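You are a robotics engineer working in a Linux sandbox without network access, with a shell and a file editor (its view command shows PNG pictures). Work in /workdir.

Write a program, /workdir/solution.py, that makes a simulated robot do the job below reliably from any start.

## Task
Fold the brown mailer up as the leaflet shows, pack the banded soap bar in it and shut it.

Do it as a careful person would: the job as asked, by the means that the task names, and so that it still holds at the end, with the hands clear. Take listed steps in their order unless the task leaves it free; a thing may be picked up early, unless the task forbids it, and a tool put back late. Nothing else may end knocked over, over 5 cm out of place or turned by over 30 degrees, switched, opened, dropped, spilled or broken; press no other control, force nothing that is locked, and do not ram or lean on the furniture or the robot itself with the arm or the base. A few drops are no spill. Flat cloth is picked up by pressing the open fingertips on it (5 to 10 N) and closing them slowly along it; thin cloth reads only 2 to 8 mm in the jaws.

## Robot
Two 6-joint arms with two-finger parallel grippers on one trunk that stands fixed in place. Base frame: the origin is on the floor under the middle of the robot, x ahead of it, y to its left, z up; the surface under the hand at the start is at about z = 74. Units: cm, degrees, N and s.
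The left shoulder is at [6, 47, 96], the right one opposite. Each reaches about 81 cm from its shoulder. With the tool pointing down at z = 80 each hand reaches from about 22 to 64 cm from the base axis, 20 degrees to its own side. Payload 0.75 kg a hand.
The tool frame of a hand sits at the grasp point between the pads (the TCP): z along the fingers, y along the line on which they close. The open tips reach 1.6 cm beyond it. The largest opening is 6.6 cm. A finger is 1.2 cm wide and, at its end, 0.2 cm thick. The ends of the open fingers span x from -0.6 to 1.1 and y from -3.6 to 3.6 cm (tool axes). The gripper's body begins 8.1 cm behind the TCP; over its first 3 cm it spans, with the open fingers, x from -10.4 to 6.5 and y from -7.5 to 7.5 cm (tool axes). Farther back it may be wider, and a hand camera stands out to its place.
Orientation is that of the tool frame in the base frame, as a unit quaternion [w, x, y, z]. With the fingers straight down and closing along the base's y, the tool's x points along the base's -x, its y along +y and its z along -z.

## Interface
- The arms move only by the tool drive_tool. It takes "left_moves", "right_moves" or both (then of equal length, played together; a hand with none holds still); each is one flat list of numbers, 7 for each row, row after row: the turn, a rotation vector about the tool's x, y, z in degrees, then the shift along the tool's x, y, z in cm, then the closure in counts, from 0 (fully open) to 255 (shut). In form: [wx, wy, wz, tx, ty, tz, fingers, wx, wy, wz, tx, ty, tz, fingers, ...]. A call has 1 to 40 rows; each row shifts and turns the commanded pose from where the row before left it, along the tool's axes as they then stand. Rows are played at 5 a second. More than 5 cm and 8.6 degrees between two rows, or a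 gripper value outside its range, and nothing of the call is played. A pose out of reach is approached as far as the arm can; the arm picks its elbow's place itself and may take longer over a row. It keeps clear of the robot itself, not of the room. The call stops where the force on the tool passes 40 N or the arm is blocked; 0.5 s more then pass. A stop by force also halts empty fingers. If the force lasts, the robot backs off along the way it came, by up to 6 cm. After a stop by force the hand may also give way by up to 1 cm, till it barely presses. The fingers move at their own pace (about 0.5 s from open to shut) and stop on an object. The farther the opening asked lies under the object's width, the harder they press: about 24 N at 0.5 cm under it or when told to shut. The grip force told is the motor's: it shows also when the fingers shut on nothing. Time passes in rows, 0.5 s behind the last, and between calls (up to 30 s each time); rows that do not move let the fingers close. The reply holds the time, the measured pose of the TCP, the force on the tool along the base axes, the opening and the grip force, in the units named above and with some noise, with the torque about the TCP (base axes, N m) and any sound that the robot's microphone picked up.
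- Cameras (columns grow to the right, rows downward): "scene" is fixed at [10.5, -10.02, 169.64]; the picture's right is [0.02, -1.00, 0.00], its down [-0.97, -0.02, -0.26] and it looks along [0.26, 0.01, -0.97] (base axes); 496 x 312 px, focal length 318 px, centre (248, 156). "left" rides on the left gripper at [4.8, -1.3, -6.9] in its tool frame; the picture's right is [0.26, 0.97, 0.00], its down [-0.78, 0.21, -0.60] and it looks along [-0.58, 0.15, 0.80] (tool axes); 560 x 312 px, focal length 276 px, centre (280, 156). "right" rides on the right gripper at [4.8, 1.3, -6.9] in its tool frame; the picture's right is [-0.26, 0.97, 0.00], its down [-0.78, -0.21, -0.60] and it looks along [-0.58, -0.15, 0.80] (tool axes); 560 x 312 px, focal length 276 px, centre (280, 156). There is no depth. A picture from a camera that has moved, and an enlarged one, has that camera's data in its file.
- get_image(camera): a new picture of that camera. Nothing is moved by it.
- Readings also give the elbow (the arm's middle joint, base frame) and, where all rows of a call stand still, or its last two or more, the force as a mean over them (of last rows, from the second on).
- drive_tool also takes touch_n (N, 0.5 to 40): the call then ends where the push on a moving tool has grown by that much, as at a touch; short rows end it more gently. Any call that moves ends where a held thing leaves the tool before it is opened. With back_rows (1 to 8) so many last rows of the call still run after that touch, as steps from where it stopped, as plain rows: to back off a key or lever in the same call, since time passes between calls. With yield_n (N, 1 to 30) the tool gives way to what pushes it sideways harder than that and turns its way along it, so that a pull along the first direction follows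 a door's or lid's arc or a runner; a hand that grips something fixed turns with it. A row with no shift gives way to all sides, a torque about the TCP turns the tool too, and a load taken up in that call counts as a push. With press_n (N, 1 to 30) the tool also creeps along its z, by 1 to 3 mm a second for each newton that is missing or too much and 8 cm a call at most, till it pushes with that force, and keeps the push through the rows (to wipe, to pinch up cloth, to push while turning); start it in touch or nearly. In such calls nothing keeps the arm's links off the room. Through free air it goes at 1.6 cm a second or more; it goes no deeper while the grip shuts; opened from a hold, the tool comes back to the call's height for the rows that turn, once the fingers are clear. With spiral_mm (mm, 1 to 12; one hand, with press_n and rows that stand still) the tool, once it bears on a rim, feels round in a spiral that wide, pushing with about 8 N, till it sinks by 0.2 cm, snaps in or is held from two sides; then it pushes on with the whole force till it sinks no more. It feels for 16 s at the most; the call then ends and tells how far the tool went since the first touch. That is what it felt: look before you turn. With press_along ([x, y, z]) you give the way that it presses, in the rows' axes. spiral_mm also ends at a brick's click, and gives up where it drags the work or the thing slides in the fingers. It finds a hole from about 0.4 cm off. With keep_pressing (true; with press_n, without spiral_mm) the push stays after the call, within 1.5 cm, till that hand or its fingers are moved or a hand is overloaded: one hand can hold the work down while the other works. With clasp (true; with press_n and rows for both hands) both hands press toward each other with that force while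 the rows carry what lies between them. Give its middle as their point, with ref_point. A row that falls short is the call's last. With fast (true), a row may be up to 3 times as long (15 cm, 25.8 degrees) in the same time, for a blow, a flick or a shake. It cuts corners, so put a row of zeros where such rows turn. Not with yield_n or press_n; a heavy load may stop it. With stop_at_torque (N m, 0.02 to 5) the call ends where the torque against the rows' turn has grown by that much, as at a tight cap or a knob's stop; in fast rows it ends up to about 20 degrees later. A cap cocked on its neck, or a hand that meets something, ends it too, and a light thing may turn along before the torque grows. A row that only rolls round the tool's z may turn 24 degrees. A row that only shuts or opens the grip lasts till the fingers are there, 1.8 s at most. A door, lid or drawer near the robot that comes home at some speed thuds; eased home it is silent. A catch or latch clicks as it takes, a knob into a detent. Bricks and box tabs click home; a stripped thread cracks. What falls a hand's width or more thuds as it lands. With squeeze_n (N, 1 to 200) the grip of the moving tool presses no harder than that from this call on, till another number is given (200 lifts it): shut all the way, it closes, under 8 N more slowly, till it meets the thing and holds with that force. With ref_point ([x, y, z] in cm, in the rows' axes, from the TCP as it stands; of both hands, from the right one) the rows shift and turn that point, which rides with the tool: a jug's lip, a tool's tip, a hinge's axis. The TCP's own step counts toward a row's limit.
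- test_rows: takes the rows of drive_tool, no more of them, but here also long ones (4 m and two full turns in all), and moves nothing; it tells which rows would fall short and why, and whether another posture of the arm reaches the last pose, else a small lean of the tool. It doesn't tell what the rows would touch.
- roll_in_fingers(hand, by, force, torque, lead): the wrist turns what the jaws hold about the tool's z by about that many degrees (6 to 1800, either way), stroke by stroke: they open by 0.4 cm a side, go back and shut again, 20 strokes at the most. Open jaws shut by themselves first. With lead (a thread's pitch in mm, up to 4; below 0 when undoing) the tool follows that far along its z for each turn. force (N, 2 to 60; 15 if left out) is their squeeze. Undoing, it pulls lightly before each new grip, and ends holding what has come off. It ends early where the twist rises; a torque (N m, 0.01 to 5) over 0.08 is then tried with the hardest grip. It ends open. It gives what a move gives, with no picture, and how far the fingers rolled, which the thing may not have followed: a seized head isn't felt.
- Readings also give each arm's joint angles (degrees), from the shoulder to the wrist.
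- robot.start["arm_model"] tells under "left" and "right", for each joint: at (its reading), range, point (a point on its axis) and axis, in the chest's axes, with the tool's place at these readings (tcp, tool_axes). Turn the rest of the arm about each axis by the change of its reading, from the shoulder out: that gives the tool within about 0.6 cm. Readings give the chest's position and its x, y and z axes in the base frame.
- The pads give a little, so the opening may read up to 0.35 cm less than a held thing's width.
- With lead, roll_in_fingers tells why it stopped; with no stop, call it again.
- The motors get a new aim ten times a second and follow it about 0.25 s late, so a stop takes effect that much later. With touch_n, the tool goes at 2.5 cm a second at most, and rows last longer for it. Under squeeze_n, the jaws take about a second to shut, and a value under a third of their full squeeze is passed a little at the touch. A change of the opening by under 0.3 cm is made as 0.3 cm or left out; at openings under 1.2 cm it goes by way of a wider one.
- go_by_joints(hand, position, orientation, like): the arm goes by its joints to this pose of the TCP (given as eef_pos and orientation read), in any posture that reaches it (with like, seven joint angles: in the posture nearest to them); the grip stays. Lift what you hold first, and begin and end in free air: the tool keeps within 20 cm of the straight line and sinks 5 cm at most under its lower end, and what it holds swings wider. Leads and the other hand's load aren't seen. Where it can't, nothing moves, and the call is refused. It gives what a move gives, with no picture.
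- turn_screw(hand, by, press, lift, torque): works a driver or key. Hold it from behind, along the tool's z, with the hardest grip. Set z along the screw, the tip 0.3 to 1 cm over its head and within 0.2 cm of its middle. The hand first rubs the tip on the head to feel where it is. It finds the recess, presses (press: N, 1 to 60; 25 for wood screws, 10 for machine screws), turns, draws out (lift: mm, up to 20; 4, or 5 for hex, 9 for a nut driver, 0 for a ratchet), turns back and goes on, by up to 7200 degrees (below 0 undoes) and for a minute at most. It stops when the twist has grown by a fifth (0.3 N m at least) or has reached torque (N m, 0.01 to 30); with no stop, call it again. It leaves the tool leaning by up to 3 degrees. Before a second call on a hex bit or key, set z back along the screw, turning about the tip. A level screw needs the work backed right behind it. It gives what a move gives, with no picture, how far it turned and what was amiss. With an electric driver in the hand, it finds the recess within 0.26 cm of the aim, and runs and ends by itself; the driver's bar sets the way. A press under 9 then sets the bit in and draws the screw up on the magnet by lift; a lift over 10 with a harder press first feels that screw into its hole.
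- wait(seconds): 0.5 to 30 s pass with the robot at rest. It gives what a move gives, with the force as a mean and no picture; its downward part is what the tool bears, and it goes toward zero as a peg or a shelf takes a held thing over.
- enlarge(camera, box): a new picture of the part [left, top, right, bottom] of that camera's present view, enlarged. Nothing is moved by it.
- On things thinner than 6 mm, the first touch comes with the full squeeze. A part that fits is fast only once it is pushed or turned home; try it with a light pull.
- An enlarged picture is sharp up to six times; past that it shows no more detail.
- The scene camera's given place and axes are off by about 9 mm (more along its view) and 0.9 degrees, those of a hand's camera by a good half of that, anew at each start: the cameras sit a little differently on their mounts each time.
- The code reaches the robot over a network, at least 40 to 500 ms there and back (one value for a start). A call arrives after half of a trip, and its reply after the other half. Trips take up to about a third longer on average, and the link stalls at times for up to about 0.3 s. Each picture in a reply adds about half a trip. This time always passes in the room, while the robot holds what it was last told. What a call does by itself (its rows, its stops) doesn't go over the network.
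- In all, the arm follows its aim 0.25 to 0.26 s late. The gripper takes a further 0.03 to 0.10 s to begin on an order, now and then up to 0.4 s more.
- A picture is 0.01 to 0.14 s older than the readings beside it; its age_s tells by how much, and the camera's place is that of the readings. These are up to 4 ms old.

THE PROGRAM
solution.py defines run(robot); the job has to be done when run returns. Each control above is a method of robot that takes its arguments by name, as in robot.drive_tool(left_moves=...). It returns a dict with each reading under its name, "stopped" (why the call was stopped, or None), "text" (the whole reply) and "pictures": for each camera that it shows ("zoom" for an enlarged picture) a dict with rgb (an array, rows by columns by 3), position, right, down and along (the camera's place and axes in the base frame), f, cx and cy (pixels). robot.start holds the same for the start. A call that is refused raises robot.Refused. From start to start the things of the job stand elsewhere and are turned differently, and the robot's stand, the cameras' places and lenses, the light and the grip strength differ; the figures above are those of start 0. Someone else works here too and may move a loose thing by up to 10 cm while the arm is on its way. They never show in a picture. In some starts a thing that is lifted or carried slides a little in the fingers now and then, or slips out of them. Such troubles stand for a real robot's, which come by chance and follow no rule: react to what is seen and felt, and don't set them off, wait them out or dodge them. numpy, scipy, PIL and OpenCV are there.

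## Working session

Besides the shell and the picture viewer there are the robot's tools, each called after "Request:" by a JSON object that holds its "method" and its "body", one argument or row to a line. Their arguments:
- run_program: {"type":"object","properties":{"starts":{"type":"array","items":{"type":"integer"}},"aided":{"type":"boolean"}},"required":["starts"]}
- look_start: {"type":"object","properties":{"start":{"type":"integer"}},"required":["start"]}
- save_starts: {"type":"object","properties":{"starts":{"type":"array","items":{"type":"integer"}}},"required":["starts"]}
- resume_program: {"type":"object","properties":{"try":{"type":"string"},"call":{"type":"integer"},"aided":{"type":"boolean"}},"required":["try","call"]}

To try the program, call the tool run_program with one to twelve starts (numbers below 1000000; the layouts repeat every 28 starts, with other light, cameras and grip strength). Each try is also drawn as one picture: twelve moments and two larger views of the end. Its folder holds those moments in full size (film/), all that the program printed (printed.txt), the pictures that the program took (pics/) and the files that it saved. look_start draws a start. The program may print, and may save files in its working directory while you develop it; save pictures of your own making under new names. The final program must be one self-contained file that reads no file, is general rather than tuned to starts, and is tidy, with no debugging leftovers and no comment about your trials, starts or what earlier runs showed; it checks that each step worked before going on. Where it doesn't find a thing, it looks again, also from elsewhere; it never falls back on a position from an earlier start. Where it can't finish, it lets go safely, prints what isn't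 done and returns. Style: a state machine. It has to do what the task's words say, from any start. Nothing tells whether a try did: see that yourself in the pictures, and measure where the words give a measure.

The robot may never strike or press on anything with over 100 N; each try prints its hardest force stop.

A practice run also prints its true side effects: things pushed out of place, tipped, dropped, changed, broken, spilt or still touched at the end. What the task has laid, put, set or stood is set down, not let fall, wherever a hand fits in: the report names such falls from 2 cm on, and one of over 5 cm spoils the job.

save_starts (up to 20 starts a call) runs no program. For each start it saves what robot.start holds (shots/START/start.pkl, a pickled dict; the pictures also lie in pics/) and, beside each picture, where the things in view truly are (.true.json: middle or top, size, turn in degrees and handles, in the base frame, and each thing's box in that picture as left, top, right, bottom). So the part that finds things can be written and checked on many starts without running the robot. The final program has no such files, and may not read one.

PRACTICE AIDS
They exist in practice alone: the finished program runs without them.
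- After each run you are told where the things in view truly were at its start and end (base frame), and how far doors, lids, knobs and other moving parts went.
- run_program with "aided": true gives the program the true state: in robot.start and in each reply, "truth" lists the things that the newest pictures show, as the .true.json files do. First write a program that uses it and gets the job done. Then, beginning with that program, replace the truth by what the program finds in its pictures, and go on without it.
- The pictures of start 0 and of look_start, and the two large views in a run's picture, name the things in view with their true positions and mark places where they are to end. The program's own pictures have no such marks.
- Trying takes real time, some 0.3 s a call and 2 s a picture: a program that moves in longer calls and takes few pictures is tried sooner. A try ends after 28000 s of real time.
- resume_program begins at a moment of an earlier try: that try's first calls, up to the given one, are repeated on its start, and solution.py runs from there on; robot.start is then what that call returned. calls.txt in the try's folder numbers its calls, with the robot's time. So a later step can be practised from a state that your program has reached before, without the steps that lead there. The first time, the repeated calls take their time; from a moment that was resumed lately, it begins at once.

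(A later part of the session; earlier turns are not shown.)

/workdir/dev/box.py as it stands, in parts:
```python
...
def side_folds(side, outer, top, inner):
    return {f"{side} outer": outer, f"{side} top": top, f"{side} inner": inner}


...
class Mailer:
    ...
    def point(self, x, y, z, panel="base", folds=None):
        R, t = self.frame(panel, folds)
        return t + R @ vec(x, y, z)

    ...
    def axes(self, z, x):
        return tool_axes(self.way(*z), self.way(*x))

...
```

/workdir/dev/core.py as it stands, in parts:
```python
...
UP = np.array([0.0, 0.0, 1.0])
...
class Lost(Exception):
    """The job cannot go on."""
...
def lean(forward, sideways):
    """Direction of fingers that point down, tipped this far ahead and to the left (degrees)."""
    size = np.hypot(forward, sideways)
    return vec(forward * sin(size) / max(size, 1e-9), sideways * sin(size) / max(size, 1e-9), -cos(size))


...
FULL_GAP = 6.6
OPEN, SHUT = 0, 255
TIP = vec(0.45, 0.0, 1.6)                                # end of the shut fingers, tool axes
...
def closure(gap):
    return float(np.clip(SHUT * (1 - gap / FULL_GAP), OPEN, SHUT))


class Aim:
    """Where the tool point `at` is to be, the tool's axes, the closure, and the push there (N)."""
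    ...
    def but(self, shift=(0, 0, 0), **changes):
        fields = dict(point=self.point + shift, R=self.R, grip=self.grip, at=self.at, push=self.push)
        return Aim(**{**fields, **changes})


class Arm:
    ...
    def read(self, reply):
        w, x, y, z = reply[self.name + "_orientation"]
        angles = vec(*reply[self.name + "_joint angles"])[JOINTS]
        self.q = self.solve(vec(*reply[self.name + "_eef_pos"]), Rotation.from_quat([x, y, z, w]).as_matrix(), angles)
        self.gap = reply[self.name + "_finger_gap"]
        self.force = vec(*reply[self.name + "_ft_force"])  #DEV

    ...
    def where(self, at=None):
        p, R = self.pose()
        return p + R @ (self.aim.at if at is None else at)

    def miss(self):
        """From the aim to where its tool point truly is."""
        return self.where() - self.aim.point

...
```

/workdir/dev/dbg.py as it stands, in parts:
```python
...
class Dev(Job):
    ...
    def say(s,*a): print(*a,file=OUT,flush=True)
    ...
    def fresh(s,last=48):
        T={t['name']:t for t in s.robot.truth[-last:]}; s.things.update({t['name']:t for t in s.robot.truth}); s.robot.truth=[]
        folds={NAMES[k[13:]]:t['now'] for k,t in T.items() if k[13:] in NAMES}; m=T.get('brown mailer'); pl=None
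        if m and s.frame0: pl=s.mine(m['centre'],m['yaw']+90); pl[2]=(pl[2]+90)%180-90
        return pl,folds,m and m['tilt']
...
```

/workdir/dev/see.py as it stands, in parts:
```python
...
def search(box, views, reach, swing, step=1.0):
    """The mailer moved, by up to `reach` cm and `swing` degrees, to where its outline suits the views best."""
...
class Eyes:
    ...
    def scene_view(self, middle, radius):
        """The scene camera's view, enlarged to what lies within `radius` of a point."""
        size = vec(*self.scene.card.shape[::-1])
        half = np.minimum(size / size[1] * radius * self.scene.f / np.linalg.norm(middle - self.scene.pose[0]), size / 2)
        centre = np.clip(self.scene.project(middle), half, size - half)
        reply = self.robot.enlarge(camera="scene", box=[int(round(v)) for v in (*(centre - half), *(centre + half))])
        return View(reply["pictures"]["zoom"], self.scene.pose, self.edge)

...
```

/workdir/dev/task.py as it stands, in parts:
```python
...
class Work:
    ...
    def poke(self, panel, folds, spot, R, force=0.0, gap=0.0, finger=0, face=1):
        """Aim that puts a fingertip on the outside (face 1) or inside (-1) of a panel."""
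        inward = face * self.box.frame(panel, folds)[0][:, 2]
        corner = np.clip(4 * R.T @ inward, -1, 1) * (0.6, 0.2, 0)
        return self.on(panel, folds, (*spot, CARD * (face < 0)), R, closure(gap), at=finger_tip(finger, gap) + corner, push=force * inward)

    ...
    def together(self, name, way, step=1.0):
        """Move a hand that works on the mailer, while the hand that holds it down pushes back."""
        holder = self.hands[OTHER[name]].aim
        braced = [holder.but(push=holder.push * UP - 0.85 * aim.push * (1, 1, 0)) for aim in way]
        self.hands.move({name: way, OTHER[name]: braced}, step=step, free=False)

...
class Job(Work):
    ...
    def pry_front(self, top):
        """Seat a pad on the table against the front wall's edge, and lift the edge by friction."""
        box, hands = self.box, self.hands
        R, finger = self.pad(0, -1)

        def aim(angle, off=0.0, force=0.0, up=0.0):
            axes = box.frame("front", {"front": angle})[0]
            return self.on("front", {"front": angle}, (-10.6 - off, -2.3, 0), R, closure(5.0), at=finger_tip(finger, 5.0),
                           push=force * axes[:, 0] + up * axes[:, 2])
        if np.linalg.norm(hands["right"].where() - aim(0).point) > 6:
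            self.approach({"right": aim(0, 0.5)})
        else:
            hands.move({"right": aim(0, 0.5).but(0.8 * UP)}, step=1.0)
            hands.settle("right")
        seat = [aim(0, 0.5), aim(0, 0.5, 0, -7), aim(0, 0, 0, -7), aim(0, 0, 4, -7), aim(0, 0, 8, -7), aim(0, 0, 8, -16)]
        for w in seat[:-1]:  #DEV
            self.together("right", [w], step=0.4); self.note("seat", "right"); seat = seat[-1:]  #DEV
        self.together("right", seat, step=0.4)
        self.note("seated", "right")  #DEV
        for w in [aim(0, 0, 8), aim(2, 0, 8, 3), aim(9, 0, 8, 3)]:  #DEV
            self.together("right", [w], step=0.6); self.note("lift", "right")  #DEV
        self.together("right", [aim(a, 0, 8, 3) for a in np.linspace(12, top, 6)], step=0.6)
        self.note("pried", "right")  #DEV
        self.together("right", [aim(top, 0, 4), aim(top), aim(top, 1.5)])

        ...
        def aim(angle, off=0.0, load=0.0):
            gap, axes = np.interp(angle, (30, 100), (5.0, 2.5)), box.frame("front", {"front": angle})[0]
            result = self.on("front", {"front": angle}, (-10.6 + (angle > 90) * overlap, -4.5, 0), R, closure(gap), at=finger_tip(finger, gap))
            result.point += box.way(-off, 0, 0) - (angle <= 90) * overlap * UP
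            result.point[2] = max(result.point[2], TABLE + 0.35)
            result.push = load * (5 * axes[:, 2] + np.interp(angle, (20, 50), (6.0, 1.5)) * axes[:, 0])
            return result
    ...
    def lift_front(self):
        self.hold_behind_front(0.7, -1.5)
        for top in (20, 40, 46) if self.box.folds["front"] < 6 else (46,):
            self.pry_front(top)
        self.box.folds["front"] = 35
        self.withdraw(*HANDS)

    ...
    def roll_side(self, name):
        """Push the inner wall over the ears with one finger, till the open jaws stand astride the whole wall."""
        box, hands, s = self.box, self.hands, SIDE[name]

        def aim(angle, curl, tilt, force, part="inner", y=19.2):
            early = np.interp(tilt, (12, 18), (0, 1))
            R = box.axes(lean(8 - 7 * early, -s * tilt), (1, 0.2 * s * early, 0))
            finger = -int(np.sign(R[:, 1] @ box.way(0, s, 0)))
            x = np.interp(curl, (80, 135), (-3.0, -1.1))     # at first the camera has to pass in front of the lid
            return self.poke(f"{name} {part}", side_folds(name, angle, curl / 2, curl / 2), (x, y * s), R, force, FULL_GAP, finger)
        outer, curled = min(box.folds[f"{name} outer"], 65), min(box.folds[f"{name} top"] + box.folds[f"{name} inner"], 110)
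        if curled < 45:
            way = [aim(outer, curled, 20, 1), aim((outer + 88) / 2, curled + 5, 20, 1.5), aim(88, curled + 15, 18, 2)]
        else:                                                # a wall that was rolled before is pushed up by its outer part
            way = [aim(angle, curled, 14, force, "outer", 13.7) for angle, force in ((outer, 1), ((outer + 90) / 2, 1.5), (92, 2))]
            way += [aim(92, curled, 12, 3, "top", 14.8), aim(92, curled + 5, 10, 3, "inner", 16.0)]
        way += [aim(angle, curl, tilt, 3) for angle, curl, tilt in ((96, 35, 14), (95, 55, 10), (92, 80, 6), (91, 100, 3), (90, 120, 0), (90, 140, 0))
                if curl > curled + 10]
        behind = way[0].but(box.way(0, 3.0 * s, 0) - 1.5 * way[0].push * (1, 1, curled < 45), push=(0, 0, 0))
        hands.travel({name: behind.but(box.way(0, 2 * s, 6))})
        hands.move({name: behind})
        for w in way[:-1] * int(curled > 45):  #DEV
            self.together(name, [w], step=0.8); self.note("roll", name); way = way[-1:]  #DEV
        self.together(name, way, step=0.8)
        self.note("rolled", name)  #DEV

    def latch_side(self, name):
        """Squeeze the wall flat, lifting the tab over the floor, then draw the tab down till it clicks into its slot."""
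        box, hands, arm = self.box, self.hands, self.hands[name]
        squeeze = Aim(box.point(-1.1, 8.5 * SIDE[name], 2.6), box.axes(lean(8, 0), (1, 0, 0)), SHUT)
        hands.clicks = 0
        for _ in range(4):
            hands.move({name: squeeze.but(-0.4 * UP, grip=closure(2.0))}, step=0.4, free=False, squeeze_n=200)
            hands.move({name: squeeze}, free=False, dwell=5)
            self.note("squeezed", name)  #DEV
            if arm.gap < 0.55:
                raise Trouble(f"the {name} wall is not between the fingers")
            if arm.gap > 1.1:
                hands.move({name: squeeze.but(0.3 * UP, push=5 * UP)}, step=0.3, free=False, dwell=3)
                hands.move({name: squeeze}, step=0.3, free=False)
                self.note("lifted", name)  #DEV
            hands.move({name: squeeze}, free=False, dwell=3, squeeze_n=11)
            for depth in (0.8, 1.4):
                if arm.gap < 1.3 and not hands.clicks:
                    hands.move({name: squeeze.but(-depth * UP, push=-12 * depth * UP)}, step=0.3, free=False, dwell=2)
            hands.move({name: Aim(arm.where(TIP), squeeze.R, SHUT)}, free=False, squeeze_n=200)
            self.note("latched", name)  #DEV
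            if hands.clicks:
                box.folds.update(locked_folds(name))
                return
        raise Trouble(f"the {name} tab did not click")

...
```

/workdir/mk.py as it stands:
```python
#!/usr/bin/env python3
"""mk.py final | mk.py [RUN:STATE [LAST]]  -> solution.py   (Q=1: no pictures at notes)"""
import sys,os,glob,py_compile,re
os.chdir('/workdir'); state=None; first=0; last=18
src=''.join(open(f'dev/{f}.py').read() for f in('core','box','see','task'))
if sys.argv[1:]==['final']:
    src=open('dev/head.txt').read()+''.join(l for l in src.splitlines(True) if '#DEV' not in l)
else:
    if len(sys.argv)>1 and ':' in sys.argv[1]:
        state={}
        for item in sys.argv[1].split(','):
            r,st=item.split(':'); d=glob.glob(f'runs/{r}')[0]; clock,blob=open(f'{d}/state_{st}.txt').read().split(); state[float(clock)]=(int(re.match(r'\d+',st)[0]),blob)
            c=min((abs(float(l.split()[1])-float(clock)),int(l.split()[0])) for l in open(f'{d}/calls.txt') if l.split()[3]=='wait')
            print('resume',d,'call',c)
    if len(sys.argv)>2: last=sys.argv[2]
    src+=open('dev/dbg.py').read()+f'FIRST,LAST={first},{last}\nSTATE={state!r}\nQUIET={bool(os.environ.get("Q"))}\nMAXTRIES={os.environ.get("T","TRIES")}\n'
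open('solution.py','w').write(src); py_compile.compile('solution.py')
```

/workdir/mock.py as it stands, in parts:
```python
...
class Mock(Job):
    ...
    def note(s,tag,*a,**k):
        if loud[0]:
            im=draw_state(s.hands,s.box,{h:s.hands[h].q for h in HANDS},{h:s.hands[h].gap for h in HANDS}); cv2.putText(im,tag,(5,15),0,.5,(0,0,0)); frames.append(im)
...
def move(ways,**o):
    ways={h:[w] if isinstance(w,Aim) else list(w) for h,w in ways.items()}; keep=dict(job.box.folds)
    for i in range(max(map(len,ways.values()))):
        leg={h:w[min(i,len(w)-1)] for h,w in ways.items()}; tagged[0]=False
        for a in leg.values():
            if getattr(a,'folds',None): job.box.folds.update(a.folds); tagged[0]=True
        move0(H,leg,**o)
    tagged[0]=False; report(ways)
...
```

Request:
{"method": "resume_program", "body": {
  "try": "085_start4",
  "call": 117,
  "aided": true
}}

```text
start 4: the program ran to its end; ended at 317 s after 102 calls; force stops 0; side effects: none; picture: runs/089_start4/film.png
truly, at the start (base frame, cm): brown mailer middle [33.5, -5.4, 74.1], turned -75.0 degrees; banded soap bar middle [48.6, -24.6, 75.5], turned 178.0 degrees; brown mailer inside top [33.9, -5.3, 74.3], turned -75.0 degrees; guest soap middle [44.8, -37.0, 76.7], turned -93.0 degrees; guest soap middle [38.8, -37.0, 76.7], turned -88.0 degrees; guest soap middle [32.8, -37.0, 76.7], turned -92.0 degrees; brown mailer right inner wall middle [38.2, -22.4, 74.1], turned to -0.0 degrees (shut 90.0, open 0.0); brown mailer right wall top middle [37.4, -19.5, 74.1], turned to -0.0 degrees (shut 90.0, open 0.0); brown mailer right outer wall middle [36.6, -16.5, 74.1], turned to -0.0 degrees (shut 90.0, open 0.0); brown mailer right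 back ear middle [43.9, -13.6, 74.1], turned to 0.0 degrees (shut 90.0, open 0.0); brown mailer left outer wall middle [30.4, 5.8, 74.1], turned to -0.0 degrees (shut 90.0, open 0.0); brown mailer right front ear middle [28.9, -17.8, 74.1], turned to -0.0 degrees (shut 90.0, open 0.0); brown mailer left front ear middle [23.2, 2.9, 74.1], turned to -0.0 degrees (shut 90.0, open 0.0); brown mailer left wall top middle [29.6, 8.8, 74.1], turned to -0.0 degrees (shut 90.0, open 0.0); brown mailer left inner wall middle [28.8, 11.7, 74.1], turned to -0.0 degrees (shut 90.0, open 0.0); brown mailer front wall middle [25.9, -7.5, 74.1], turned to 0.0 degrees (shut 90.0, open 0.0)
truly, at the end (base frame, cm): brown mailer middle [35.9, -0.3, 74.1], turned -77.0 degrees; banded soap bar middle [49.3, -24.6, 75.5], turned 173.0 degrees; brown mailer inside top [36.3, -0.2, 74.3], turned -77.0 degrees; brown mailer left inner wall middle [32.0, 17.0, 74.2], turned to 0.0 degrees (shut 90.0, open 0.0); brown mailer left wall top middle [32.7, 14.1, 74.2], turned to 0.1 degrees (shut 90.0, open 0.0); brown mailer right front ear middle [30.8, -12.4, 74.2], turned to 0.0 degrees (shut 90.0, open 0.0); brown mailer left outer wall middle [33.4, 11.0, 74.2], turned to 0.1 degrees (shut 90.0, open 0.0); brown mailer left front ear middle [26.0, 8.5, 74.2], turned to 0.0 degrees (shut 90.0, open 0.0); brown mailer right inner wall middle [39.9, -17.5, 74.2], turned to 0.1 degrees (shut 90.0, open 0.0); brown mailer right wall top middle [39.2, -14.6, 74.2], turned to 0.2 degrees (shut 90.0, open 0.0); guest soap middle [26.8, -37.0, 76.7], turned -87.0 degrees; brown mailer right outer wall middle [38.5, -11.6, 74.2], turned to 0.1 degrees (shut 90.0, open 0.0); guest soap middle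 [32.8, -37.0, 76.7], turned -92.0 degrees; brown mailer left back ear middle [41.1, 11.9, 74.2], turned to 0.0 degrees (shut 90.0, open 0.0); guest soap middle [38.8, -37.0, 76.7], turned -88.0 degrees; brown mailer front wall middle [28.3, -2.0, 74.2], turned to 0.1 degrees (shut 90.0, open 0.0)
truly, parts that move: brown mailer right inner wall turns from 90 (shut) to 0 (open) degrees: -0 at the start, -0 to 0.1 on the way, 0.1 at the end; brown mailer right wall top turns from 90 (shut) to 0 (open) degrees: -0 at the start, -0 to 0.2 on the way, 0.2 at the end; brown mailer right outer wall turns from 90 (shut) to 0 (open) degrees: -0 at the start, -0 to 0.1 on the way, 0.1 at the end; brown mailer right back ear turns from 90 (shut) to 0 (open) degrees: 0 at the start, 0 to 0 on the way, 0 at the end; brown mailer left outer wall turns from 90 (shut) to 0 (open) degrees: -0 at the start, -0 to 0.1 on the way, 0.1 at the end; brown mailer right front ear turns from 90 (shut) to 0 (open) degrees: -0 at the start, -0 to -0 on the way, 0 at the end; brown mailer left front ear turns from 90 (shut) to 0 (open) degrees: -0 at the start, -0 to -0 on the way, 0 at the end; brown mailer left wall top turns from 90 (shut) to 0 (open) degrees: -0 at the start, -0 to 0.1 on the way, 0.1 at the end
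```

```bash
cd /workdir; cut -c1-170 runs/088_start1/out.txt | sed -n '5,30p'; cut -c1-150 runs/089_start4/out.txt | head -32
```

```text
  .35 left it l miss [-0.   0.1 -0.1] F [ 0 -1 -2] gap 0.0 | [-0.1 -0.1  1.7]  back=87 front=88 Lbe=82 Lfe=87 Lo=41 Lw=10 lid=6 Rbe=70 Rfe=89
  .36 roll l miss [0.2 0.3 0. ] F [-4  8  4] gap 6.45 | [ 0.1 -0.3  1.7]  back=87 front=88 Lbe=82 Lfe=87 Li=70 Lo=41 Lt=53 Lw=10 lid=6 Rbe=70 Rfe=89
  .37 roll l miss [ 0.3 -0.2  0.3] F [ 2 -2  0] gap 6.54 | [ 0.1 -0.3  1.7]  back=85 front=88 Lbe=86 Lfe=87 Li=67 Lo=68 Lt=34 Lw=10 lid=6 Rbe=70 Rfe=89
  .38 roll l miss [ 0.2 -0.1  0.1] F [ 1  0 -2] gap 6.54 | [ 0.1 -0.3  1.7]  back=85 front=88 Lbe=90 Lfe=90 Li=67 Lo=90 Lt=33 Lw=10 lid=6 Rbe=70 Rfe=89
  .39 roll l miss [-0.1  0.2 -0.6] F [ 0  0 -2] gap 6.51 | [ 0.1 -0.3  1.7]  back=85 front=88 Lbe=90 Lfe=90 Li=67 Lo=90 Lt=33 Lw=10 lid=6 Rbe=70 Rfe=89
  .40 roll l miss [ 0.5  1.4 -0.5] F [-4 12  5] gap 6.39 | [ 0.7 -0.8 -0.3]  back=85 front=88 Lbe=95 Lfe=100 Li=67 Lo=91 Lt=33 Lw=10 lid=6 Rbe=70 Rfe=89
   !! 878.6 {'stopped': 'stopped in row 5 (left hand): the force on the tool passed its limit at 40 N (the readings are from after the stop); the commanded pose is now th
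TROUBLE roll the left wall in stopped in row 5 (left hand): the force on the tool passed its limit at 40 N (the readings are from after the stop); the commanded pose is n
  .41 trouble  | [ 2.3 -2.1 -3.3]  back=85 front=88 Lbe=89 Lfe=89 Li=67 Lo=89 Lt=33 Lw=10 lid=6 Rbe=70 Rfe=89
[42] look 898s [37.2 -0.7  8.8] fit 0.91 back=85 front=80 Lbe=89 Lfe=63 Li=55 Lo=51 Lt=45 lid=7 Rbe=79 Rfe=101 | off [ 0.1 -0.  -0.3]  Lfe-24 Lbe+6 Lw-10 Lt+12 Li-12 Rfe+
RESULT 8 902s
== 1 lift the front wall 
   confirm [0.07 0.02 0.04] 0.85
[2] look 226s [35.8  0.7 11.8] fit 0.99  | off [ 0.1 -0.  -0.4]  
   confirm [-0.02  0.06  0.02] 0.94
  .3 seat r miss [0.  0.  0.1] F [-1 -5 -1] gap 4.89 | [ 0.  -0.3  0.4]  
  .4 seat r miss [-0.   0.   0.1] F [ 0 -1  3] gap 4.89 | [ 0.  -0.3  0.4]  
  .5 seat r miss [-0.5 -0.1 -0. ] F [-4 -8  4] gap 4.89 | [ 0.  -0.3  0.4]  
  .6 seat r miss [-0.1  0.  -0. ] F [-3  6  7] gap 5.04 | [ 0.  -0.3  0.4]  
  .7 seat r miss [-0.  0.  0.] F [-12  -5   5] gap 5.12 | [ 0.  -0.3  0.4]  
  .8 seated r miss [0. 0. 0.] F [-11   0  13] gap 5.14 | [ 0.  -0.3  0.4]  
  .9 lift r miss [0. 0. 0.] F [-11   2   2] gap 5.17 | [ 0.  -0.2  0.4]  
  .10 lift r miss [ 0.1 -0.  -0.2] F [-13  -7  -2] gap 5.12 | [ 0.1 -0.1  1.4]  
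  .11 lift r miss [ 0.2 -0.1 -0.6] F [-7 11 -4] gap 5.12 | [ 0.2 -0.1  1.4]  front=3
  .12 pried r miss [ 0.1 -0.2 -0.6] F [-12  -4  -5] gap 5.08 | [ 0.2 -0.1  1.4]  front=12
  .13 seat r miss [ 0.1 -0.1  0.1] F [-3 -6  2] gap 4.89 | [ 0.2 -0.1  1.4]  
  .14 seat r miss [0.  0.  0.1] F [-2 -4  3] gap 4.89 | [ 0.2 -0.1  1.4]  
  .15 seat r miss [-0.4 -0.1 -0. ] F [-4 -7  8] gap 4.96 | [ 0.2 -0.1  1.4]  
  .16 seat r miss [ 0.2 -0.  -0. ] F [-4  2  6] gap 5.0 | [ 0.2 -0.1  1.4]  
  .17 seat r miss [0.2 0.  0. ] F [-12  -2   8] gap 5.12 | [ 0.2 -0.1  1.4]  
  .18 seated r miss [0.2 0.  0. ] F [-13  -8  14] gap 5.1 | [ 0.2 -0.1  1.4]  
  .19 lift r miss [0.2 0.  0.1] F [-15 -11   2] gap 5.1 | [ 0.2 -0.1  1.4]  
  .20 lift r miss [ 0.3  0.  -0.1] F [-12  -1  -3] gap 5.12 | [ 0.2 -0.1  1.4]  
  .21 lift r miss [ 0.3 -0.  -0.5] F [-10   1  -4] gap 5.1 | [ 0.3 -0.1  2.4]  front=3
  .22 pried r miss [ 3.7 -1.4 -0.3] F [ 2  2 -3] gap 4.89 | [ 0.3 -0.1  2.4]  
  .23 seat r miss [0.  0.1 0.1] F [2 2 1] gap 4.89 | [ 0.3 -0.1  2.4]  
  .24 seat r miss [0.  0.2 0. ] F [1 2 5] gap 4.89 | [ 0.3 -0.1  2.4]  
  .25 seat r miss [-0.4  0.1 -0. ] F [-2  0  6] gap 4.94 | [ 0.3 -0.1  2.4]  
  .26 seat r miss [ 0.4 -0.2  0. ] F [-8 -7  6] gap 5.0 | [ 0.4 -0.1  2.4]  
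  .27 seat r miss [ 0.5 -0.2  0. ] F [-14 -11   9] gap 5.12 | [ 0.4 -0.1  2.4]  
  .28 seated r miss [ 0.5 -0.2  0. ] F [-11  -4  18] gap 5.12 | [ 0.4 -0.1  2.4]  
  .29 lift r miss [ 0.5 -0.2  0. ] F [-12  -5   5] gap 5.14 | [ 0.4 -0.1  2.4]  
  .30 lift r miss [ 0.5 -0.2 -0.2] F [-11  -1   0] gap 5.14 | [ 0.4 -0.1  2.4]  
```

```bash
cd /workdir; python3 - <<'E'
s=open('dev/task.py').read()
old=s[s.index('        for w in seat[:-1]:  #DEV'):s.index('        self.note("pried", "right")')]
new='''        self.together("right", seat, step=0.4)
        self.together("right", [aim(0, 0, 8)] + [aim(a, 0, 8, 3) for a in np.linspace(2, 12, 3)], step=0.6)
        for a in range(15, top, 3):  #DEV
            self.together("right", [aim(a, 0, 8, 3)], step=0.6); self.note(f"lift{a}", "right", "left")  #DEV
'''
s=s.replace(old,new).replace("for top in (20, 40, 46) if","for top in (40,) if")
old=s[s.index('        def aim(angle, curl, tilt, force, part='):s.index('        behind = way[0].but(')]
new='''        def aim(angle, curl, tilt, force, y=19.2):
            early = np.interp(tilt, (12, 18), (0, 1))
            R = box.axes(lean(8 - 7 * early, -s * tilt), (1, 0.2 * s * early, 0))
            finger = -int(np.sign(R[:, 1] @ box.way(0, s, 0)))
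            x = np.interp(curl, (80, 135), (-3.0, -1.1)) if y > 19 else -3.0     # at first the camera has to pass in front of the lid
            return self.poke(f"{name} inner", side_folds(name, angle, curl / 2, curl / 2), (x, y * s), R, force, FULL_GAP, finger)
        outer, curled = min(box.folds[f"{name} outer"], 65), min(box.folds[f"{name} top"] + box.folds[f"{name} inner"], 110)
        if curled < 40:
            way = [aim(outer, curled, 20, 1), aim((outer + 88) / 2, curled + 5, 20, 1.5), aim(88, curled + 15, 18, 2)]
        else:                                       # a wall that was rolled before is drawn up near its crease
            way = [aim(outer, curled, 18, 1, 16.8), aim((outer + 90) / 2, curled + 15, 14, 3, 16.8), aim(92, curled + 25, 10, 3, 17.0)]
        way += [aim(angle, curl, tilt, 3) for angle, curl, tilt in ((96, 35, 14), (95, 55, 10), (92, 80, 6), (91, 100, 3), (90, 120, 0), (90, 140, 0))
                if curl > curled + 15 + 10 * (curled >= 40)]
'''
s=s.replace(old,new).replace("way[0].but(box.way(0, 3.0 * s, 0) - 1.5 * way[0].push * (1, 1, curled < 45), push=(0, 0, 0))","way[0].but(box.way(0, 3.0 * s * (curled < 40), 0) - 2.0 * way[0].push, push=(0, 0, 0))")
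open('dev/task.py','w').write(s)
E
T=1 ./mk.py 085_start1:8a,085_start4:1 -1; FOLDS='{7:{"back":82,"lid":6,"front":79,"left outer":45,"left top":50,"left inner":50}}' ./mock.py "range(8,9)" | grep -v latch; grep -h pried runs/085_start{1,3,7,9,10}/out.txt | cut -c1-120
```

```text
resume runs/085_start1 call (0.0, 394)
resume runs/085_start4 call (0.0, 117)
8 roll the left wall in
  right_back_wall:424<fold_side:520 l  l.finger+1/left wing=0.2
  right_back_wall:427<fold_side:520 l  l.finger-1/tuck=0.1 l.finger-1/left wing=0.1
  slide:148<fold_side:525 l  l.cam/left wing=0.0 l.motor/left wing=0.1 l.finger-1/left back ear=0.1 l.cam/lid=0.5 l.rail/left wing=0.6
  let_go:70<fold_side:526 l  l.finger+1/left outer=0.2
rows 1301
  .4 pried r miss [-0.2 -0.1 -0.7] F [-13   1  -4] gap 5.21 | [-0.2  0.2  0.4]  front=10
  .5 pried r miss [ 3.9 -1.4  0.1] F [ 4  6 -3] gap 4.99 | [0.  0.4 1.4]  front=8
  .6 pried r miss [ 1.8 -0.4  0.2] F [-6  0  0] gap 5.08 | [0.1 0.4 1.4]  front=65
  .3 pried r miss [-0.  -0.2 -0.7] F [-8 10 -6] gap 5.15 | [-0.  -0.2  0.3]  front=12
  .4 pried r miss [ 3.9 -1.6 -0.1] F [ 1  4 -4] gap 4.95 | [-0.1 -0.2  0.3]  front=4
  .5 pried r miss [ 2.3 -0.8  0. ] F [-3  6  0] gap 5.03 | [-0.1 -0.2  0.3]  front=70
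  .3 pried r miss [-0.2 -0.  -0.6] F [-12   0  -6] gap 5.21 | [-0.2 -0.1  1. ]  front=12
  .4 pried r miss [-0.5 -0.2 -0.6] F [-10   5  -1] gap 5.24 | [-0.2 -0.   1. ]  front=30
  .5 pried r miss [ 1.5 -0.4 -0.2] F [-3  6 -2] gap 5.07 | [-0.2 -0.   1. ]  front=63
  .3 pried r miss [ 0.   0.  -0.5] F [-10   4  -5] gap 5.12 | [-0.  -0.2  0.7]  front=15
  .4 pried r miss [-0.1 -0.2 -0.6] F [-11   0   1] gap 5.15 | [-0.  -0.1  0.7]  front=33
  .5 pried r miss [ 1.8 -0.3  0.1] F [-5 -1 -3] gap 5.0 | [-0.  -0.1  0.7]  front=65
  .3 pried r miss [-0.2 -0.1 -0.7] F [-11   1  -5] gap 5.08 | [ 0.  -0.2  1.2]  front=12
  .4 pried r miss [-0.2 -0.  -0.5] F [-11   1  -1] gap 5.11 | [ 0.  -0.1  1.2]  front=33
  .5 pried r miss [ 2.3 -0.9 -0.3] F [-9 -8 -2] gap 5.0 | [ 0.  -0.1  1.2]  front=68
```

Request:
{"method": "resume_program", "body": {
  "try": "085_start1",
  "call": 394,
  "aided": true
}}

```text
start 1: the program ran to its end; ended at 944 s after 84 calls; force stops 0; side effects: none; picture: runs/090_start1/film.png
truly, at the start (base frame, cm): brown mailer middle [34.5, -7.9, 74.1], turned -114.0 degrees; banded soap bar middle [37.9, -27.6, 75.5], turned -24.0 degrees; brown mailer inside top [34.9, -8.1, 74.3], turned -114.0 degrees; guest soap middle [38.8, -37.0, 76.7], turned -88.0 degrees; guest soap middle [44.8, -37.0, 76.7], turned -93.0 degrees; brown mailer front wall middle [27.3, -4.8, 74.1], turned to 0.0 degrees (shut 90.0, open 0.0); brown mailer left front ear middle [31.7, 5.0, 74.1], turned to -0.0 degrees (shut 90.0, open 0.0); guest soap middle [32.8, -37.0, 76.7], turned -92.0 degrees; brown mailer left outer wall middle [39.1, 2.7, 74.1], turned to -0.0 degrees (shut 90.0, open 0.0); brown mailer left wall top middle [40.4,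 5.5, 74.1], turned to -0.0 degrees (shut 90.0, open 0.0); guest soap middle [26.8, -37.0, 76.7], turned -87.0 degrees; washcloth middle [34.1, -57.7, 76.0], its own corners [[35.4, -57.5, 74.5], [42.8, -65.9, 74.5], [22.0, -57.0, 74.5], [34.5, -43.8, 74.6]], 40% lying open; brown mailer left inner wall middle [41.6, 8.3, 74.1], turned to -0.0 degrees (shut 90.0, open 0.0); brown mailer right front ear middle [23.1, -14.7, 74.1], turned to -0.0 degrees (shut 90.0, open 0.0); brown mailer back wall middle [41.7, -11.1, 74.1], turned to -0.0 degrees (shut 90.0, open 0.0); brown mailer left back ear middle [45.9, -1.2, 74.1], turned to 0.0 degrees (shut 90.0, open 0.0)
truly, at the end (base frame, cm): brown mailer middle [35.0, 1.5, 74.1], turned -75.0 degrees; banded soap bar middle [38.1, -27.6, 75.5], turned -24.0 degrees; brown mailer inside top [35.4, 1.6, 74.3], turned -75.0 degrees; brown mailer left lid wing middle [37.3, 12.0, 84.7], turned to 9.6 degrees (shut 90.0, open 0.0); brown mailer left inner wall middle [32.5, 11.0, 80.1], turned to 74.5 degrees (shut 90.0, open 0.0); brown mailer left wall top middle [31.9, 13.3, 78.8], turned to 32.1 degrees (shut 90.0, open 0.0); brown mailer tuck flap middle [39.6, 2.7, 92.0], turned to 1.0 degrees (shut 90.0, open 0.0); brown mailer left front ear middle [29.6, 8.9, 77.1], turned to 87.5 degrees (shut 90.0, open 0.0); brown mailer left outer wall middle [32.4, 11.7, 76.3], turned to 52.0 degrees (shut 90.0, open 0.0); brown mailer right lid wing middle [42.4, -6.6, 84.7], turned to 0.0 degrees (shut 90.0, open 0.0); brown mailer left back ear middle [35.8, 10.7, 76.9], turned to 84.0 degrees (shut 90.0, open 0.0); brown mailer right front ear middle [33.9, -7.6, 77.1], turned to 88.6 degrees (shut 90.0, open 0.0);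 brown mailer lid middle [40.0, 2.8, 84.6], turned to 6.2 degrees (shut 90.0, open 0.0); brown mailer right inner wall middle [39.5, -15.6, 74.3], turned to 1.2 degrees (shut 90.0, open 0.0); brown mailer right wall top middle [38.7, -12.7, 74.2], turned to 1.1 degrees (shut 90.0, open 0.0); brown mailer right outer wall middle [37.9, -9.8, 74.2], turned to 0.4 degrees (shut 90.0, open 0.0)
truly, parts that move: brown mailer front wall turns from 90 (shut) to 0 (open) degrees: 0 at the start, 0 to 89.6 on the way, 79.9 at the end; brown mailer left front ear turns from 90 (shut) to 0 (open) degrees: -0 at the start, -0 to 133.5 on the way, 87.5 at the end; brown mailer left outer wall turns from 90 (shut) to 0 (open) degrees: -0 at the start, -0 to 91 on the way, 52 at the end; brown mailer left wall top turns from 90 (shut) to 0 (open) degrees: -0 at the start, -0.5 to 61.8 on the way, 32.1 at the end; brown mailer left inner wall turns from 90 (shut) to 0 (open) degrees: -0 at the start, -0 to 128.4 on the way, 74.5 at the end; brown mailer right front ear turns from 90 (shut) to 0 (open) degrees: -0 at the start, -0 to 88.7 on the way, 88.6 at the end; brown mailer back wall turns from 90 (shut) to 0 (open) degrees: -0 at the start, -0 to 88.6 on the way, 87 at the end; brown mailer left back ear turns from 90 (shut) to 0 (open) degrees: 0 at the start, 0 to 103.8 on the way, 84 at the end
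roll the left wall in: the left tab did not click
```

Request:
{"method": "resume_program", "body": {
  "try": "085_start4",
  "call": 117,
  "aided": true
}}

```text
start 4: the program ran to its end; ended at 274 s after 55 calls; force stops 0; side effects: none; picture: runs/091_start4/film.png
truly, at the start (base frame, cm): brown mailer middle [33.5, -5.4, 74.1], turned -75.0 degrees; banded soap bar middle [48.6, -24.6, 75.5], turned 178.0 degrees; brown mailer inside top [33.9, -5.3, 74.3], turned -75.0 degrees; guest soap middle [44.8, -37.0, 76.7], turned -93.0 degrees; guest soap middle [38.8, -37.0, 76.7], turned -88.0 degrees; guest soap middle [32.8, -37.0, 76.7], turned -92.0 degrees; brown mailer right inner wall middle [38.2, -22.4, 74.1], turned to -0.0 degrees (shut 90.0, open 0.0); brown mailer right wall top middle [37.4, -19.5, 74.1], turned to -0.0 degrees (shut 90.0, open 0.0); brown mailer right outer wall middle [36.6, -16.5, 74.1], turned to -0.0 degrees (shut 90.0, open 0.0); brown mailer right back ear middle [43.9, -13.6, 74.1], turned to 0.0 degrees (shut 90.0, open 0.0); brown mailer left outer wall middle [30.4, 5.8, 74.1], turned to -0.0 degrees (shut 90.0, open 0.0); brown mailer right front ear middle [28.9, -17.8, 74.1], turned to -0.0 degrees (shut 90.0, open 0.0); brown mailer left front ear middle [23.2, 2.9, 74.1], turned to -0.0 degrees (shut 90.0, open 0.0); brown mailer left wall top middle [29.6, 8.8, 74.1], turned to -0.0 degrees (shut 90.0, open 0.0); brown mailer left inner wall middle [28.8, 11.7, 74.1], turned to -0.0 degrees (shut 90.0, open 0.0); brown mailer front wall middle [25.9, -7.5, 74.1], turned to 0.0 degrees (shut 90.0, open 0.0)
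truly, at the end (base frame, cm): brown mailer middle [35.8, -0.1, 74.1], turned -78.0 degrees; banded soap bar middle [49.3, -24.6, 75.5], turned 173.0 degrees; brown mailer inside top [36.2, -0.1, 74.3], turned -78.0 degrees; brown mailer left inner wall middle [32.3, 17.2, 74.2], turned to 0.0 degrees (shut 90.0, open 0.0); brown mailer left wall top middle [32.9, 14.2, 74.2], turned to 0.1 degrees (shut 90.0, open 0.0); brown mailer right front ear middle [30.4, -12.2, 74.2], turned to 0.0 degrees (shut 90.0, open 0.0); brown mailer left outer wall middle [33.5, 11.2, 74.2], turned to 0.1 degrees (shut 90.0, open 0.0); brown mailer left front ear middle [26.1, 8.8, 74.2], turned to 0.0 degrees (shut 90.0, open 0.0); brown mailer right inner wall middle [39.4, -17.5, 74.2], turned to 0.0 degrees (shut 90.0, open 0.0); brown mailer right wall top middle [38.8, -14.5, 74.2], turned to 0.1 degrees (shut 90.0, open 0.0); brown mailer right outer wall middle [38.1, -11.5, 74.2], turned to 0.1 degrees (shut 90.0, open 0.0); guest soap middle [26.8, -37.0, 76.7], turned -87.0 degrees; guest soap middle [32.8, -37.0, 76.7], turned -92.0 degrees; brown mailer left back ear middle [41.3, 11.9, 74.2], turned to 0.0 degrees (shut 90.0, open 0.0); guest soap middle [38.8, -37.0, 76.7], turned -88.0 degrees; brown mailer front wall middle [28.1, -1.7, 74.2], turned to 0.0 degrees (shut 90.0, open 0.0)
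truly, parts that move: brown mailer right inner wall turns from 90 (shut) to 0 (open) degrees: -0 at the start, -0 to -0 on the way, 0 at the end; brown mailer right wall top turns from 90 (shut) to 0 (open) degrees: -0 at the start, -0 to 0.1 on the way, 0.1 at the end; brown mailer right outer wall turns from 90 (shut) to 0 (open) degrees: -0 at the start, -0 to 0.1 on the way, 0.1 at the end; brown mailer right back ear turns from 90 (shut) to 0 (open) degrees: 0 at the start, 0 to 0.1 on the way, 0.1 at the end; brown mailer left outer wall turns from 90 (shut) to 0 (open) degrees: -0 at the start, -0 to 0.1 on the way, 0.1 at the end; brown mailer right front ear turns from 90 (shut) to 0 (open) degrees: -0 at the start, -0 to -0 on the way, 0 at the end; brown mailer left front ear turns from 90 (shut) to 0 (open) degrees: -0 at the start, -0 to -0 on the way, 0 at the end; brown mailer left wall top turns from 90 (shut) to 0 (open) degrees: -0 at the start, -0 to 0.1 on the way, 0.1 at the end
```

```bash
cd /workdir; cut -c1-170 runs/090_start1/out.txt | sed -n '5,30p'; cut -c1-170 runs/091_start4/out.txt | head -32
```

```text
  .35 left it l miss [ 0.2  0.2 -0.3] F [ 2  0 -1] gap 0.0 | [-0.1  0.1  0.7]  back=89 front=88 Lbe=84 Lfe=87 Lo=41 Lw=10 lid=7 Rbe=70 Rfe=89
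  .36 roll l miss [-0.  -0.1 -0.2] F [ 0  0 -2] gap 6.39 | [-0.1  0.   1.7]  back=88 front=87 Lbe=84 Lfe=87 Li=80 Lo=41 Lt=36 Lw=10 lid=7 Rbe=70 Rfe=89
  .37 roll l miss [0.1 0.1 0.1] F [-1  3  3] gap 6.6 | [-0.1 -0.1  0.7]  back=88 front=88 Lbe=87 Lfe=124 Li=73 Lo=67 Lt=46 Lw=10 lid=7 Rbe=70 Rfe=89
  .38 roll l miss [ 0.3 -0.3  0.5] F [ 4 -8  6] gap 6.6 | [-0.1 -0.1  0.7]  back=88 front=89 Lbe=90 Lfe=133 Li=78 Lo=90 Lt=37 Lw=10 lid=7 Rbe=70 Rfe=89
  .39 rolled l miss [-0.4 -1.2  1.4] F [-2  0 16] gap 6.6 | [ 0.  -0.2  0.7]  back=88 front=90 Lbe=104 Lfe=130 Li=88 Lo=91 Lt=29 Lw=10 lid=7 Rbe=70 Rfe=89
  .40 squeezed l miss [ 0.2 -0.4  0.7] F [-1  1 10] gap 1.08 | [ 0.2 -0.2  0.7]  back=88 front=88 Lbe=90 Lfe=90 Li=128 Lo=91 Lt=44 Lw=10 lid=6 Rbe=70 Rfe=89
  .41 latched l miss [-0. -0.  0.] F [0 0 0] gap 0.81 | [ 0.1 -0.2  1.7]  back=88 front=88 Lbe=90 Lfe=90 Li=118 Lo=90 Lt=61 Lw=10 lid=6 Rbe=70 Rfe=89
  .42 squeezed l miss [-0.3 -0.1 -0.4] F [  6 -12  -3] gap 0.81 | [ 0.  -0.1  1.7]  back=88 front=88 Lbe=90 Lfe=90 Li=121 Lo=90 Lt=58 Lw=10 lid=6 Rbe=70 Rfe=89
  .43 latched l miss [ 0. -0. -0.] F [-3  5 -1] gap 0.81 | [ 0.  -0.1  1.7]  back=88 front=88 Lbe=90 Lfe=90 Li=118 Lo=90 Lt=62 Lw=10 lid=6 Rbe=70 Rfe=89
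  .44 squeezed l miss [-0.1 -0.1 -0.4] F [ 3 -6 -1] gap 0.81 | [0.  0.  1.7]  back=88 front=88 Lbe=90 Lfe=90 Li=121 Lo=90 Lt=58 Lw=10 lid=6 Rbe=70 Rfe=89
  .45 latched l miss [ 0. -0. -0.] F [-5  6 -4] gap 0.81 | [-0.1 -0.1  1.7]  back=88 front=88 Lbe=90 Lfe=90 Li=118 Lo=90 Lt=62 Lw=10 lid=6 Rbe=70 Rfe=89
  .46 squeezed l miss [-0.1 -0.1 -0.3] F [ 2 -3  0] gap 0.81 | [-0.1  0.   2.7]  back=88 front=88 Lbe=90 Lfe=90 Li=121 Lo=90 Lt=58 Lw=10 lid=6 Rbe=70 Rfe=89
  .47 latched l miss [ 0. -0.  0.] F [ 1 -3  0] gap 0.81 | [ 0.  -0.1  1.7]  back=88 front=88 Lbe=90 Lfe=90 Li=118 Lo=90 Lt=62 Lw=10 lid=6 Rbe=70 Rfe=89
TROUBLE roll the left wall in the left tab did not click
  .48 trouble  | [ 0.  -0.1  1.7]  back=88 front=88 Lbe=90 Lfe=90 Li=118 Lo=90 Lt=62 Lw=10 lid=6 Rbe=70 Rfe=89
[49] look 940s [35.   1.3 14.2] fit 0.93 back=87 front=80 Lbe=85 Lfe=62 Li=62 Lo=51 Lt=47 lid=6 Rbe=80 Rfe=102 | off [ 0.1 -0.1 -0.8]  Lfe-25 Lw-10 Lt+15 Li-13 Rfe+13
RESULT 8 944s
== 1 lift the front wall 
   confirm [0.07 0.02 0.04] 0.85
[2] look 222s [35.9  0.8 11.3] fit 0.99  | off [ 0.1 -0.1 -0.9]  
   confirm [-0.04  0.06  0.02] 0.94
  .3 lift15 r miss [ 0.1 -0.1 -0.7] F [-11   1  -6] gap 5.08 l miss [0.1 0.3 0.5] F [ 3  2 20] gap 0.0 | [ 0.3 -0.1  1.9]  front=7
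  .4 lift18 r miss [ 0.1 -0.1 -0.8] F [-6 13 -4] gap 5.1 l miss [0.1 0.3 0.5] F [ 5  2 19] gap 0.0 | [ 0.3 -0.1  1.9]  front=9
  .5 lift21 r miss [ 0.1 -0.1 -0.9] F [-9  8 -5] gap 5.1 l miss [0.1 0.3 0.5] F [ 4  2 21] gap 0.0 | [ 0.3 -0.1  1.9]  front=11
  .6 lift24 r miss [ 4.  -2.  -0.7] F [ 3  1 -6] gap 4.87 l miss [0.1 0.3 0.5] F [ 5  0 21] gap 0.0 | [ 0.2 -0.1  1.9]  
  .7 lift27 r miss [ 4.  -1.5 -0.3] F [-2 -2 -3] gap 4.87 l miss [0.1 0.3 0.5] F [ 5  1 21] gap 0.0 | [ 0.2 -0.1  1.9]  
  .8 lift30 r miss [ 3.9 -1.5 -0.3] F [ 4  5 -3] gap 4.87 l miss [0.1 0.3 0.5] F [ 2  4 20] gap 0.0 | [ 0.2 -0.1  1.9]  
  .9 lift33 r miss [ 3.9 -1.4 -0.2] F [ 2  2 -4] gap 4.87 l miss [0.1 0.3 0.5] F [ 3  3 21] gap 0.0 | [ 0.2 -0.1  1.9]  
  .10 lift36 r miss [ 3.8 -1.5 -0.2] F [ 0  1 -1] gap 4.87 l miss [0.1 0.3 0.5] F [ 4  2 21] gap 0.0 | [ 0.2 -0.1  1.9]  
  .11 lift39 r miss [ 3.8 -1.3 -0.2] F [ 3  7 -3] gap 4.87 l miss [0.1 0.3 0.5] F [ 4  1 20] gap 0.0 | [ 0.2 -0.1  1.9]  
  .12 pried r miss [ 3.8 -1.3 -0.2] F [ 3  7 -3] gap 4.87 | [ 0.2 -0.1  1.9]  
[13] look 271s [36.2  0.7 12.2] fit 0.99  | off [ 0.1 -0.1 -1. ]  
RESULT 1 274s
```

```bash
cd /workdir; python3 - <<'E'
import glob,re
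out=[]
for f in sorted(glob.glob('runs/0[4-9]*/out.txt')):
    L=open(f).read().split('\n'); cur=None
    for l in L:
        if l.startswith(('==','[','TROUBLE')) and cur: out.append(cur); cur=None
        m=re.search(r'(squeezed|lifted|latched) ([lr]) .*?gap ([\d.]+)',l)
        if m:
            S=m[2].upper(); t=re.search(S+r't=(-?\d+)',l); i=re.search(S+r'i=(-?\d+)',l)
            cur=(cur or f[5:-8].replace('_start','s')+S)+f' {m[1][:2]}{m[3]}'+(f'/{t[1]}/{i[1]}' if t and i else '')
        if 'click' in l and '!!' in l and cur: cur+=' CLICK'
for o in out:
    if not re.search(r'sq(4\.|0\.[1-5])',o): print(o[:120])
E
grep -h "under l" runs/085_start*/out.txt | grep -o "gap 0[0-9.]*" | tr '\n' ' '; grep -c . /dev/null; grep -h -o '"left_gripper_force": [0-9.]*' runs/085_start1/pics/*.json 2>/dev/null | head -3
```

```text
057s5L sq1.96
063s5L sq0.84
063s5L la0.84
063s5R sq0.81
063s5R la0.84
064s5R li5.04
065s5R li5.04
068s5R li5.04
078s1L sq1.61
078s1L la0.87
078s1R sq0.0
078s1R la0.0
080s9L sq1.55/79/88 li0.82/69/111 CLICK la0.82
080s9R sq0.85/69/111 CLICK la0.85
081s13L sq0.86/70/110 CLICK la0.86
081s13R sq0.83/69/111 CLICK la0.83
081s9L sq1.98/43/112 li1.85/43/115 la1.98/42/112 sq1.9/43/116 li1.88/44/115 la2.15/42/112 sq2.12/40/113 li2.15/40/113 la
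085s1L sq0.84/55/123 la0.81/59/120 sq0.81/58/121 la0.81/61/118 sq0.81/58/121 la0.81/62/118 sq0.81/58/121 la0.81/62/118
085s10L sq0.83/69/111 CLICK la0.83
085s10R sq1.69/90/73 li1.4 la0.83/70/110 sq0.83/69/111 CLICK la0.83
085s3L sq0.86/70/110 CLICK la0.9
085s3R sq1.68/89/75 li1.52/83/83 la0.82/70/110 sq0.82/69/111 CLICK la0.86
085s7L sq0.8/59/120 la0.83/61/118 sq0.81/59/120 la0.83/65/115 sq0.83/61/119 la0.84/62/118 sq0.83/60/120 la0.83/68/112
085s9L sq1.55 li0.85/70/111 CLICK la0.85
085s9R sq0.82/69/111 CLICK la0.85
086s1L sq0.81/61/118 la0.81/64/116 sq0.81/61/118 la0.81/64/116 sq0.81/62/118 la0.81/65/115 sq0.81/62/118 la0.81/67/113
090s1L sq1.08/44/128 la0.81/61/118 sq0.81/58/121 la0.81/62/118 sq0.81/58/121 la0.81/62/118 sq0.81/58/121 la0.81/62/118
gap 0.19 gap 0.18 gap 0.2 gap 0.18 gap 0.17 gap 0.17 0
```

```bash
cd /workdir; cp dev/task.py /tmp/task_keep.py; python3 - <<'E'
s=open('dev/task.py').read()
s=s.replace('''        hands.clicks = 0
        for _ in range(4):
''','''        hands.clicks = 0
        def log(tag):
            self.eyes.scene_view(box.point(3,0,4),15); pl,f,t=self.fresh(16)
            self.say(tag,'gap',arm.gap,'grip',hands.reply[name+'_gripper_force'],'miss',arm.miss().round(2),'F',arm.force.round(0),[f.get(k) for k in side_folds(name,0,0,0)],f.get('back'),f.get('front'),hands.clicks,t)
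        hands.move({name: squeeze.but(-0.4 * UP, grip=closure(2.0))}, step=0.4, free=False, squeeze_n=200); log('2.0')
        hands.move({name: squeeze}, free=False, dwell=5); log('full')
        for S in (200,16,11,7,4):
            hands.move({name: Aim(arm.where(TIP)+0*UP, squeeze.R, SHUT)}, free=False, dwell=4, squeeze_n=S); log(f'S{S}')
            z=arm.where(TIP)[2]-squeeze.point[2]
            for d,F in ((0.3,10),(0.5,20)):
                hands.move({name: squeeze.but((z-d) * UP, push=-F * UP)}, step=0.3, free=False, dwell=2); log(f'  down{F}')
            if hands.clicks: break
        raise Lost('experiment')
        for _ in range(4):
''')
s=s.replace("for w in way[:-1] * int(curled > 45)","for w in []")
open('dev/task.py','w').write(s)
E
T=1 ./mk.py 085_start1:8a -1; cp /tmp/task_keep.py dev/task.py
```

```text
resume runs/085_start1 call (0.0, 394)
```

Request:
{"method": "resume_program", "body": {
  "try": "085_start1",
  "call": 394,
  "aided": true
}}

```text
start 1: the program ran to its end; ended at 914 s after 70 calls; force stops 0; side effects: order box is still touched; order box front is still touched; order box left roll is still touched; order box left inner is still touched; picture: runs/092_start1/film.png
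truly, at the start (base frame, cm): brown mailer middle [34.5, -7.9, 74.1], turned -114.0 degrees; banded soap bar middle [37.9, -27.6, 75.5], turned -24.0 degrees; brown mailer inside top [34.9, -8.1, 74.3], turned -114.0 degrees; guest soap middle [38.8, -37.0, 76.7], turned -88.0 degrees; guest soap middle [44.8, -37.0, 76.7], turned -93.0 degrees; brown mailer front wall middle [27.3, -4.8, 74.1], turned to 0.0 degrees (shut 90.0, open 0.0); brown mailer left front ear middle [31.7, 5.0, 74.1], turned to -0.0 degrees (shut 90.0, open 0.0); guest soap middle [32.8, -37.0, 76.7], turned -92.0 degrees; brown mailer left outer wall middle [39.1, 2.7, 74.1], turned to -0.0 degrees (shut 90.0, open 0.0); brown mailer left wall top middle [40.4, 5.5, 74.1], turned to -0.0 degrees (shut 90.0, open 0.0); guest soap middle [26.8, -37.0, 76.7], turned -87.0 degrees; washcloth middle [34.1, -57.7, 76.0], its own corners [[35.4, -57.5, 74.5], [42.8, -65.9, 74.5], [22.0, -57.0, 74.5], [34.5, -43.8, 74.6]], 40% lying open; brown mailer left inner wall middle [41.6, 8.3, 74.1], turned to -0.0 degrees (shut 90.0, open 0.0); brown mailer right front ear middle [23.1, -14.7, 74.1], turned to -0.0 degrees (shut 90.0, open 0.0); brown mailer back wall middle [41.7, -11.1, 74.1], turned to -0.0 degrees (shut 90.0, open 0.0); brown mailer left back ear middle [45.9, -1.2, 74.1], turned to 0.0 degrees (shut 90.0, open 0.0)
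truly, at the end (base frame, cm): brown mailer middle [35.6, 0.7, 74.1], turned -78.0 degrees; banded soap bar middle [38.1, -27.6, 75.5], turned -24.0 degrees; brown mailer inside top [36.0, 0.8, 74.3], turned -78.0 degrees; brown mailer left outer wall middle [33.5, 10.8, 76.5], turned to 58.7 degrees (shut 90.0, open 0.0); brown mailer left front ear middle [30.9, 8.6, 76.8], turned to 86.9 degrees (shut 90.0, open 0.0); brown mailer left wall top middle [33.2, 12.2, 79.2], turned to 25.8 degrees (shut 90.0, open 0.0); brown mailer front wall middle [30.4, -0.3, 76.9], turned to 88.1 degrees (shut 90.0, open 0.0); brown mailer left back ear middle [36.9, 9.8, 76.9], turned to 84.8 degrees (shut 90.0, open 0.0); brown mailer right front ear middle [34.3, -8.3, 76.8], turned to 88.6 degrees (shut 90.0, open 0.0); brown mailer left inner wall middle [33.6, 10.2, 81.2], turned to 57.0 degrees (shut 90.0, open 0.0); brown mailer right outer wall middle [37.9, -10.7, 74.2], turned to 0.7 degrees (shut 90.0, open 0.0); brown mailer right back ear middle [40.6, -7.7, 76.9], turned to 70.5 degrees (shut 90.0, open 0.0); brown mailer left lid wing middle [38.4, 11.2, 84.7], turned to 9.6 degrees (shut 90.0, open 0.0); brown mailer back wall middle [40.8, 1.8, 76.9], turned to 86.4 degrees (shut 90.0, open 0.0); brown mailer right wall top middle [38.5, -13.7, 74.2], turned to 1.2 degrees (shut 90.0, open 0.0); brown mailer lid middle [40.7, 1.8, 84.6], turned to 6.4 degrees (shut 90.0, open 0.0)
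truly, parts that move: brown mailer front wall turns from 90 (shut) to 0 (open) degrees: 0 at the start, 0 to 89.3 on the way, 88.1 at the end; brown mailer left front ear turns from 90 (shut) to 0 (open) degrees: -0 at the start, -0 to 87.5 on the way, 86.9 at the end; brown mailer left outer wall turns from 90 (shut) to 0 (open) degrees: -0 at the start, -0 to 72.8 on the way, 58.7 at the end; brown mailer left wall top turns from 90 (shut) to 0 (open) degrees: -0 at the start, -0 to 35.7 on the way, 25.8 at the end; brown mailer left inner wall turns from 90 (shut) to 0 (open) degrees: -0 at the start, -0 to 83.1 on the way, 57 at the end; brown mailer right front ear turns from 90 (shut) to 0 (open) degrees: -0 at the start, -0 to 88.7 on the way, 88.6 at the end; brown mailer back wall turns from 90 (shut) to 0 (open) degrees: -0 at the start, -0 to 87.9 on the way, 86.4 at the end; brown mailer left back ear turns from 90 (shut) to 0 (open) degrees: 0 at the start, 0 to 87.1 on the way, 84.8 at the end
```

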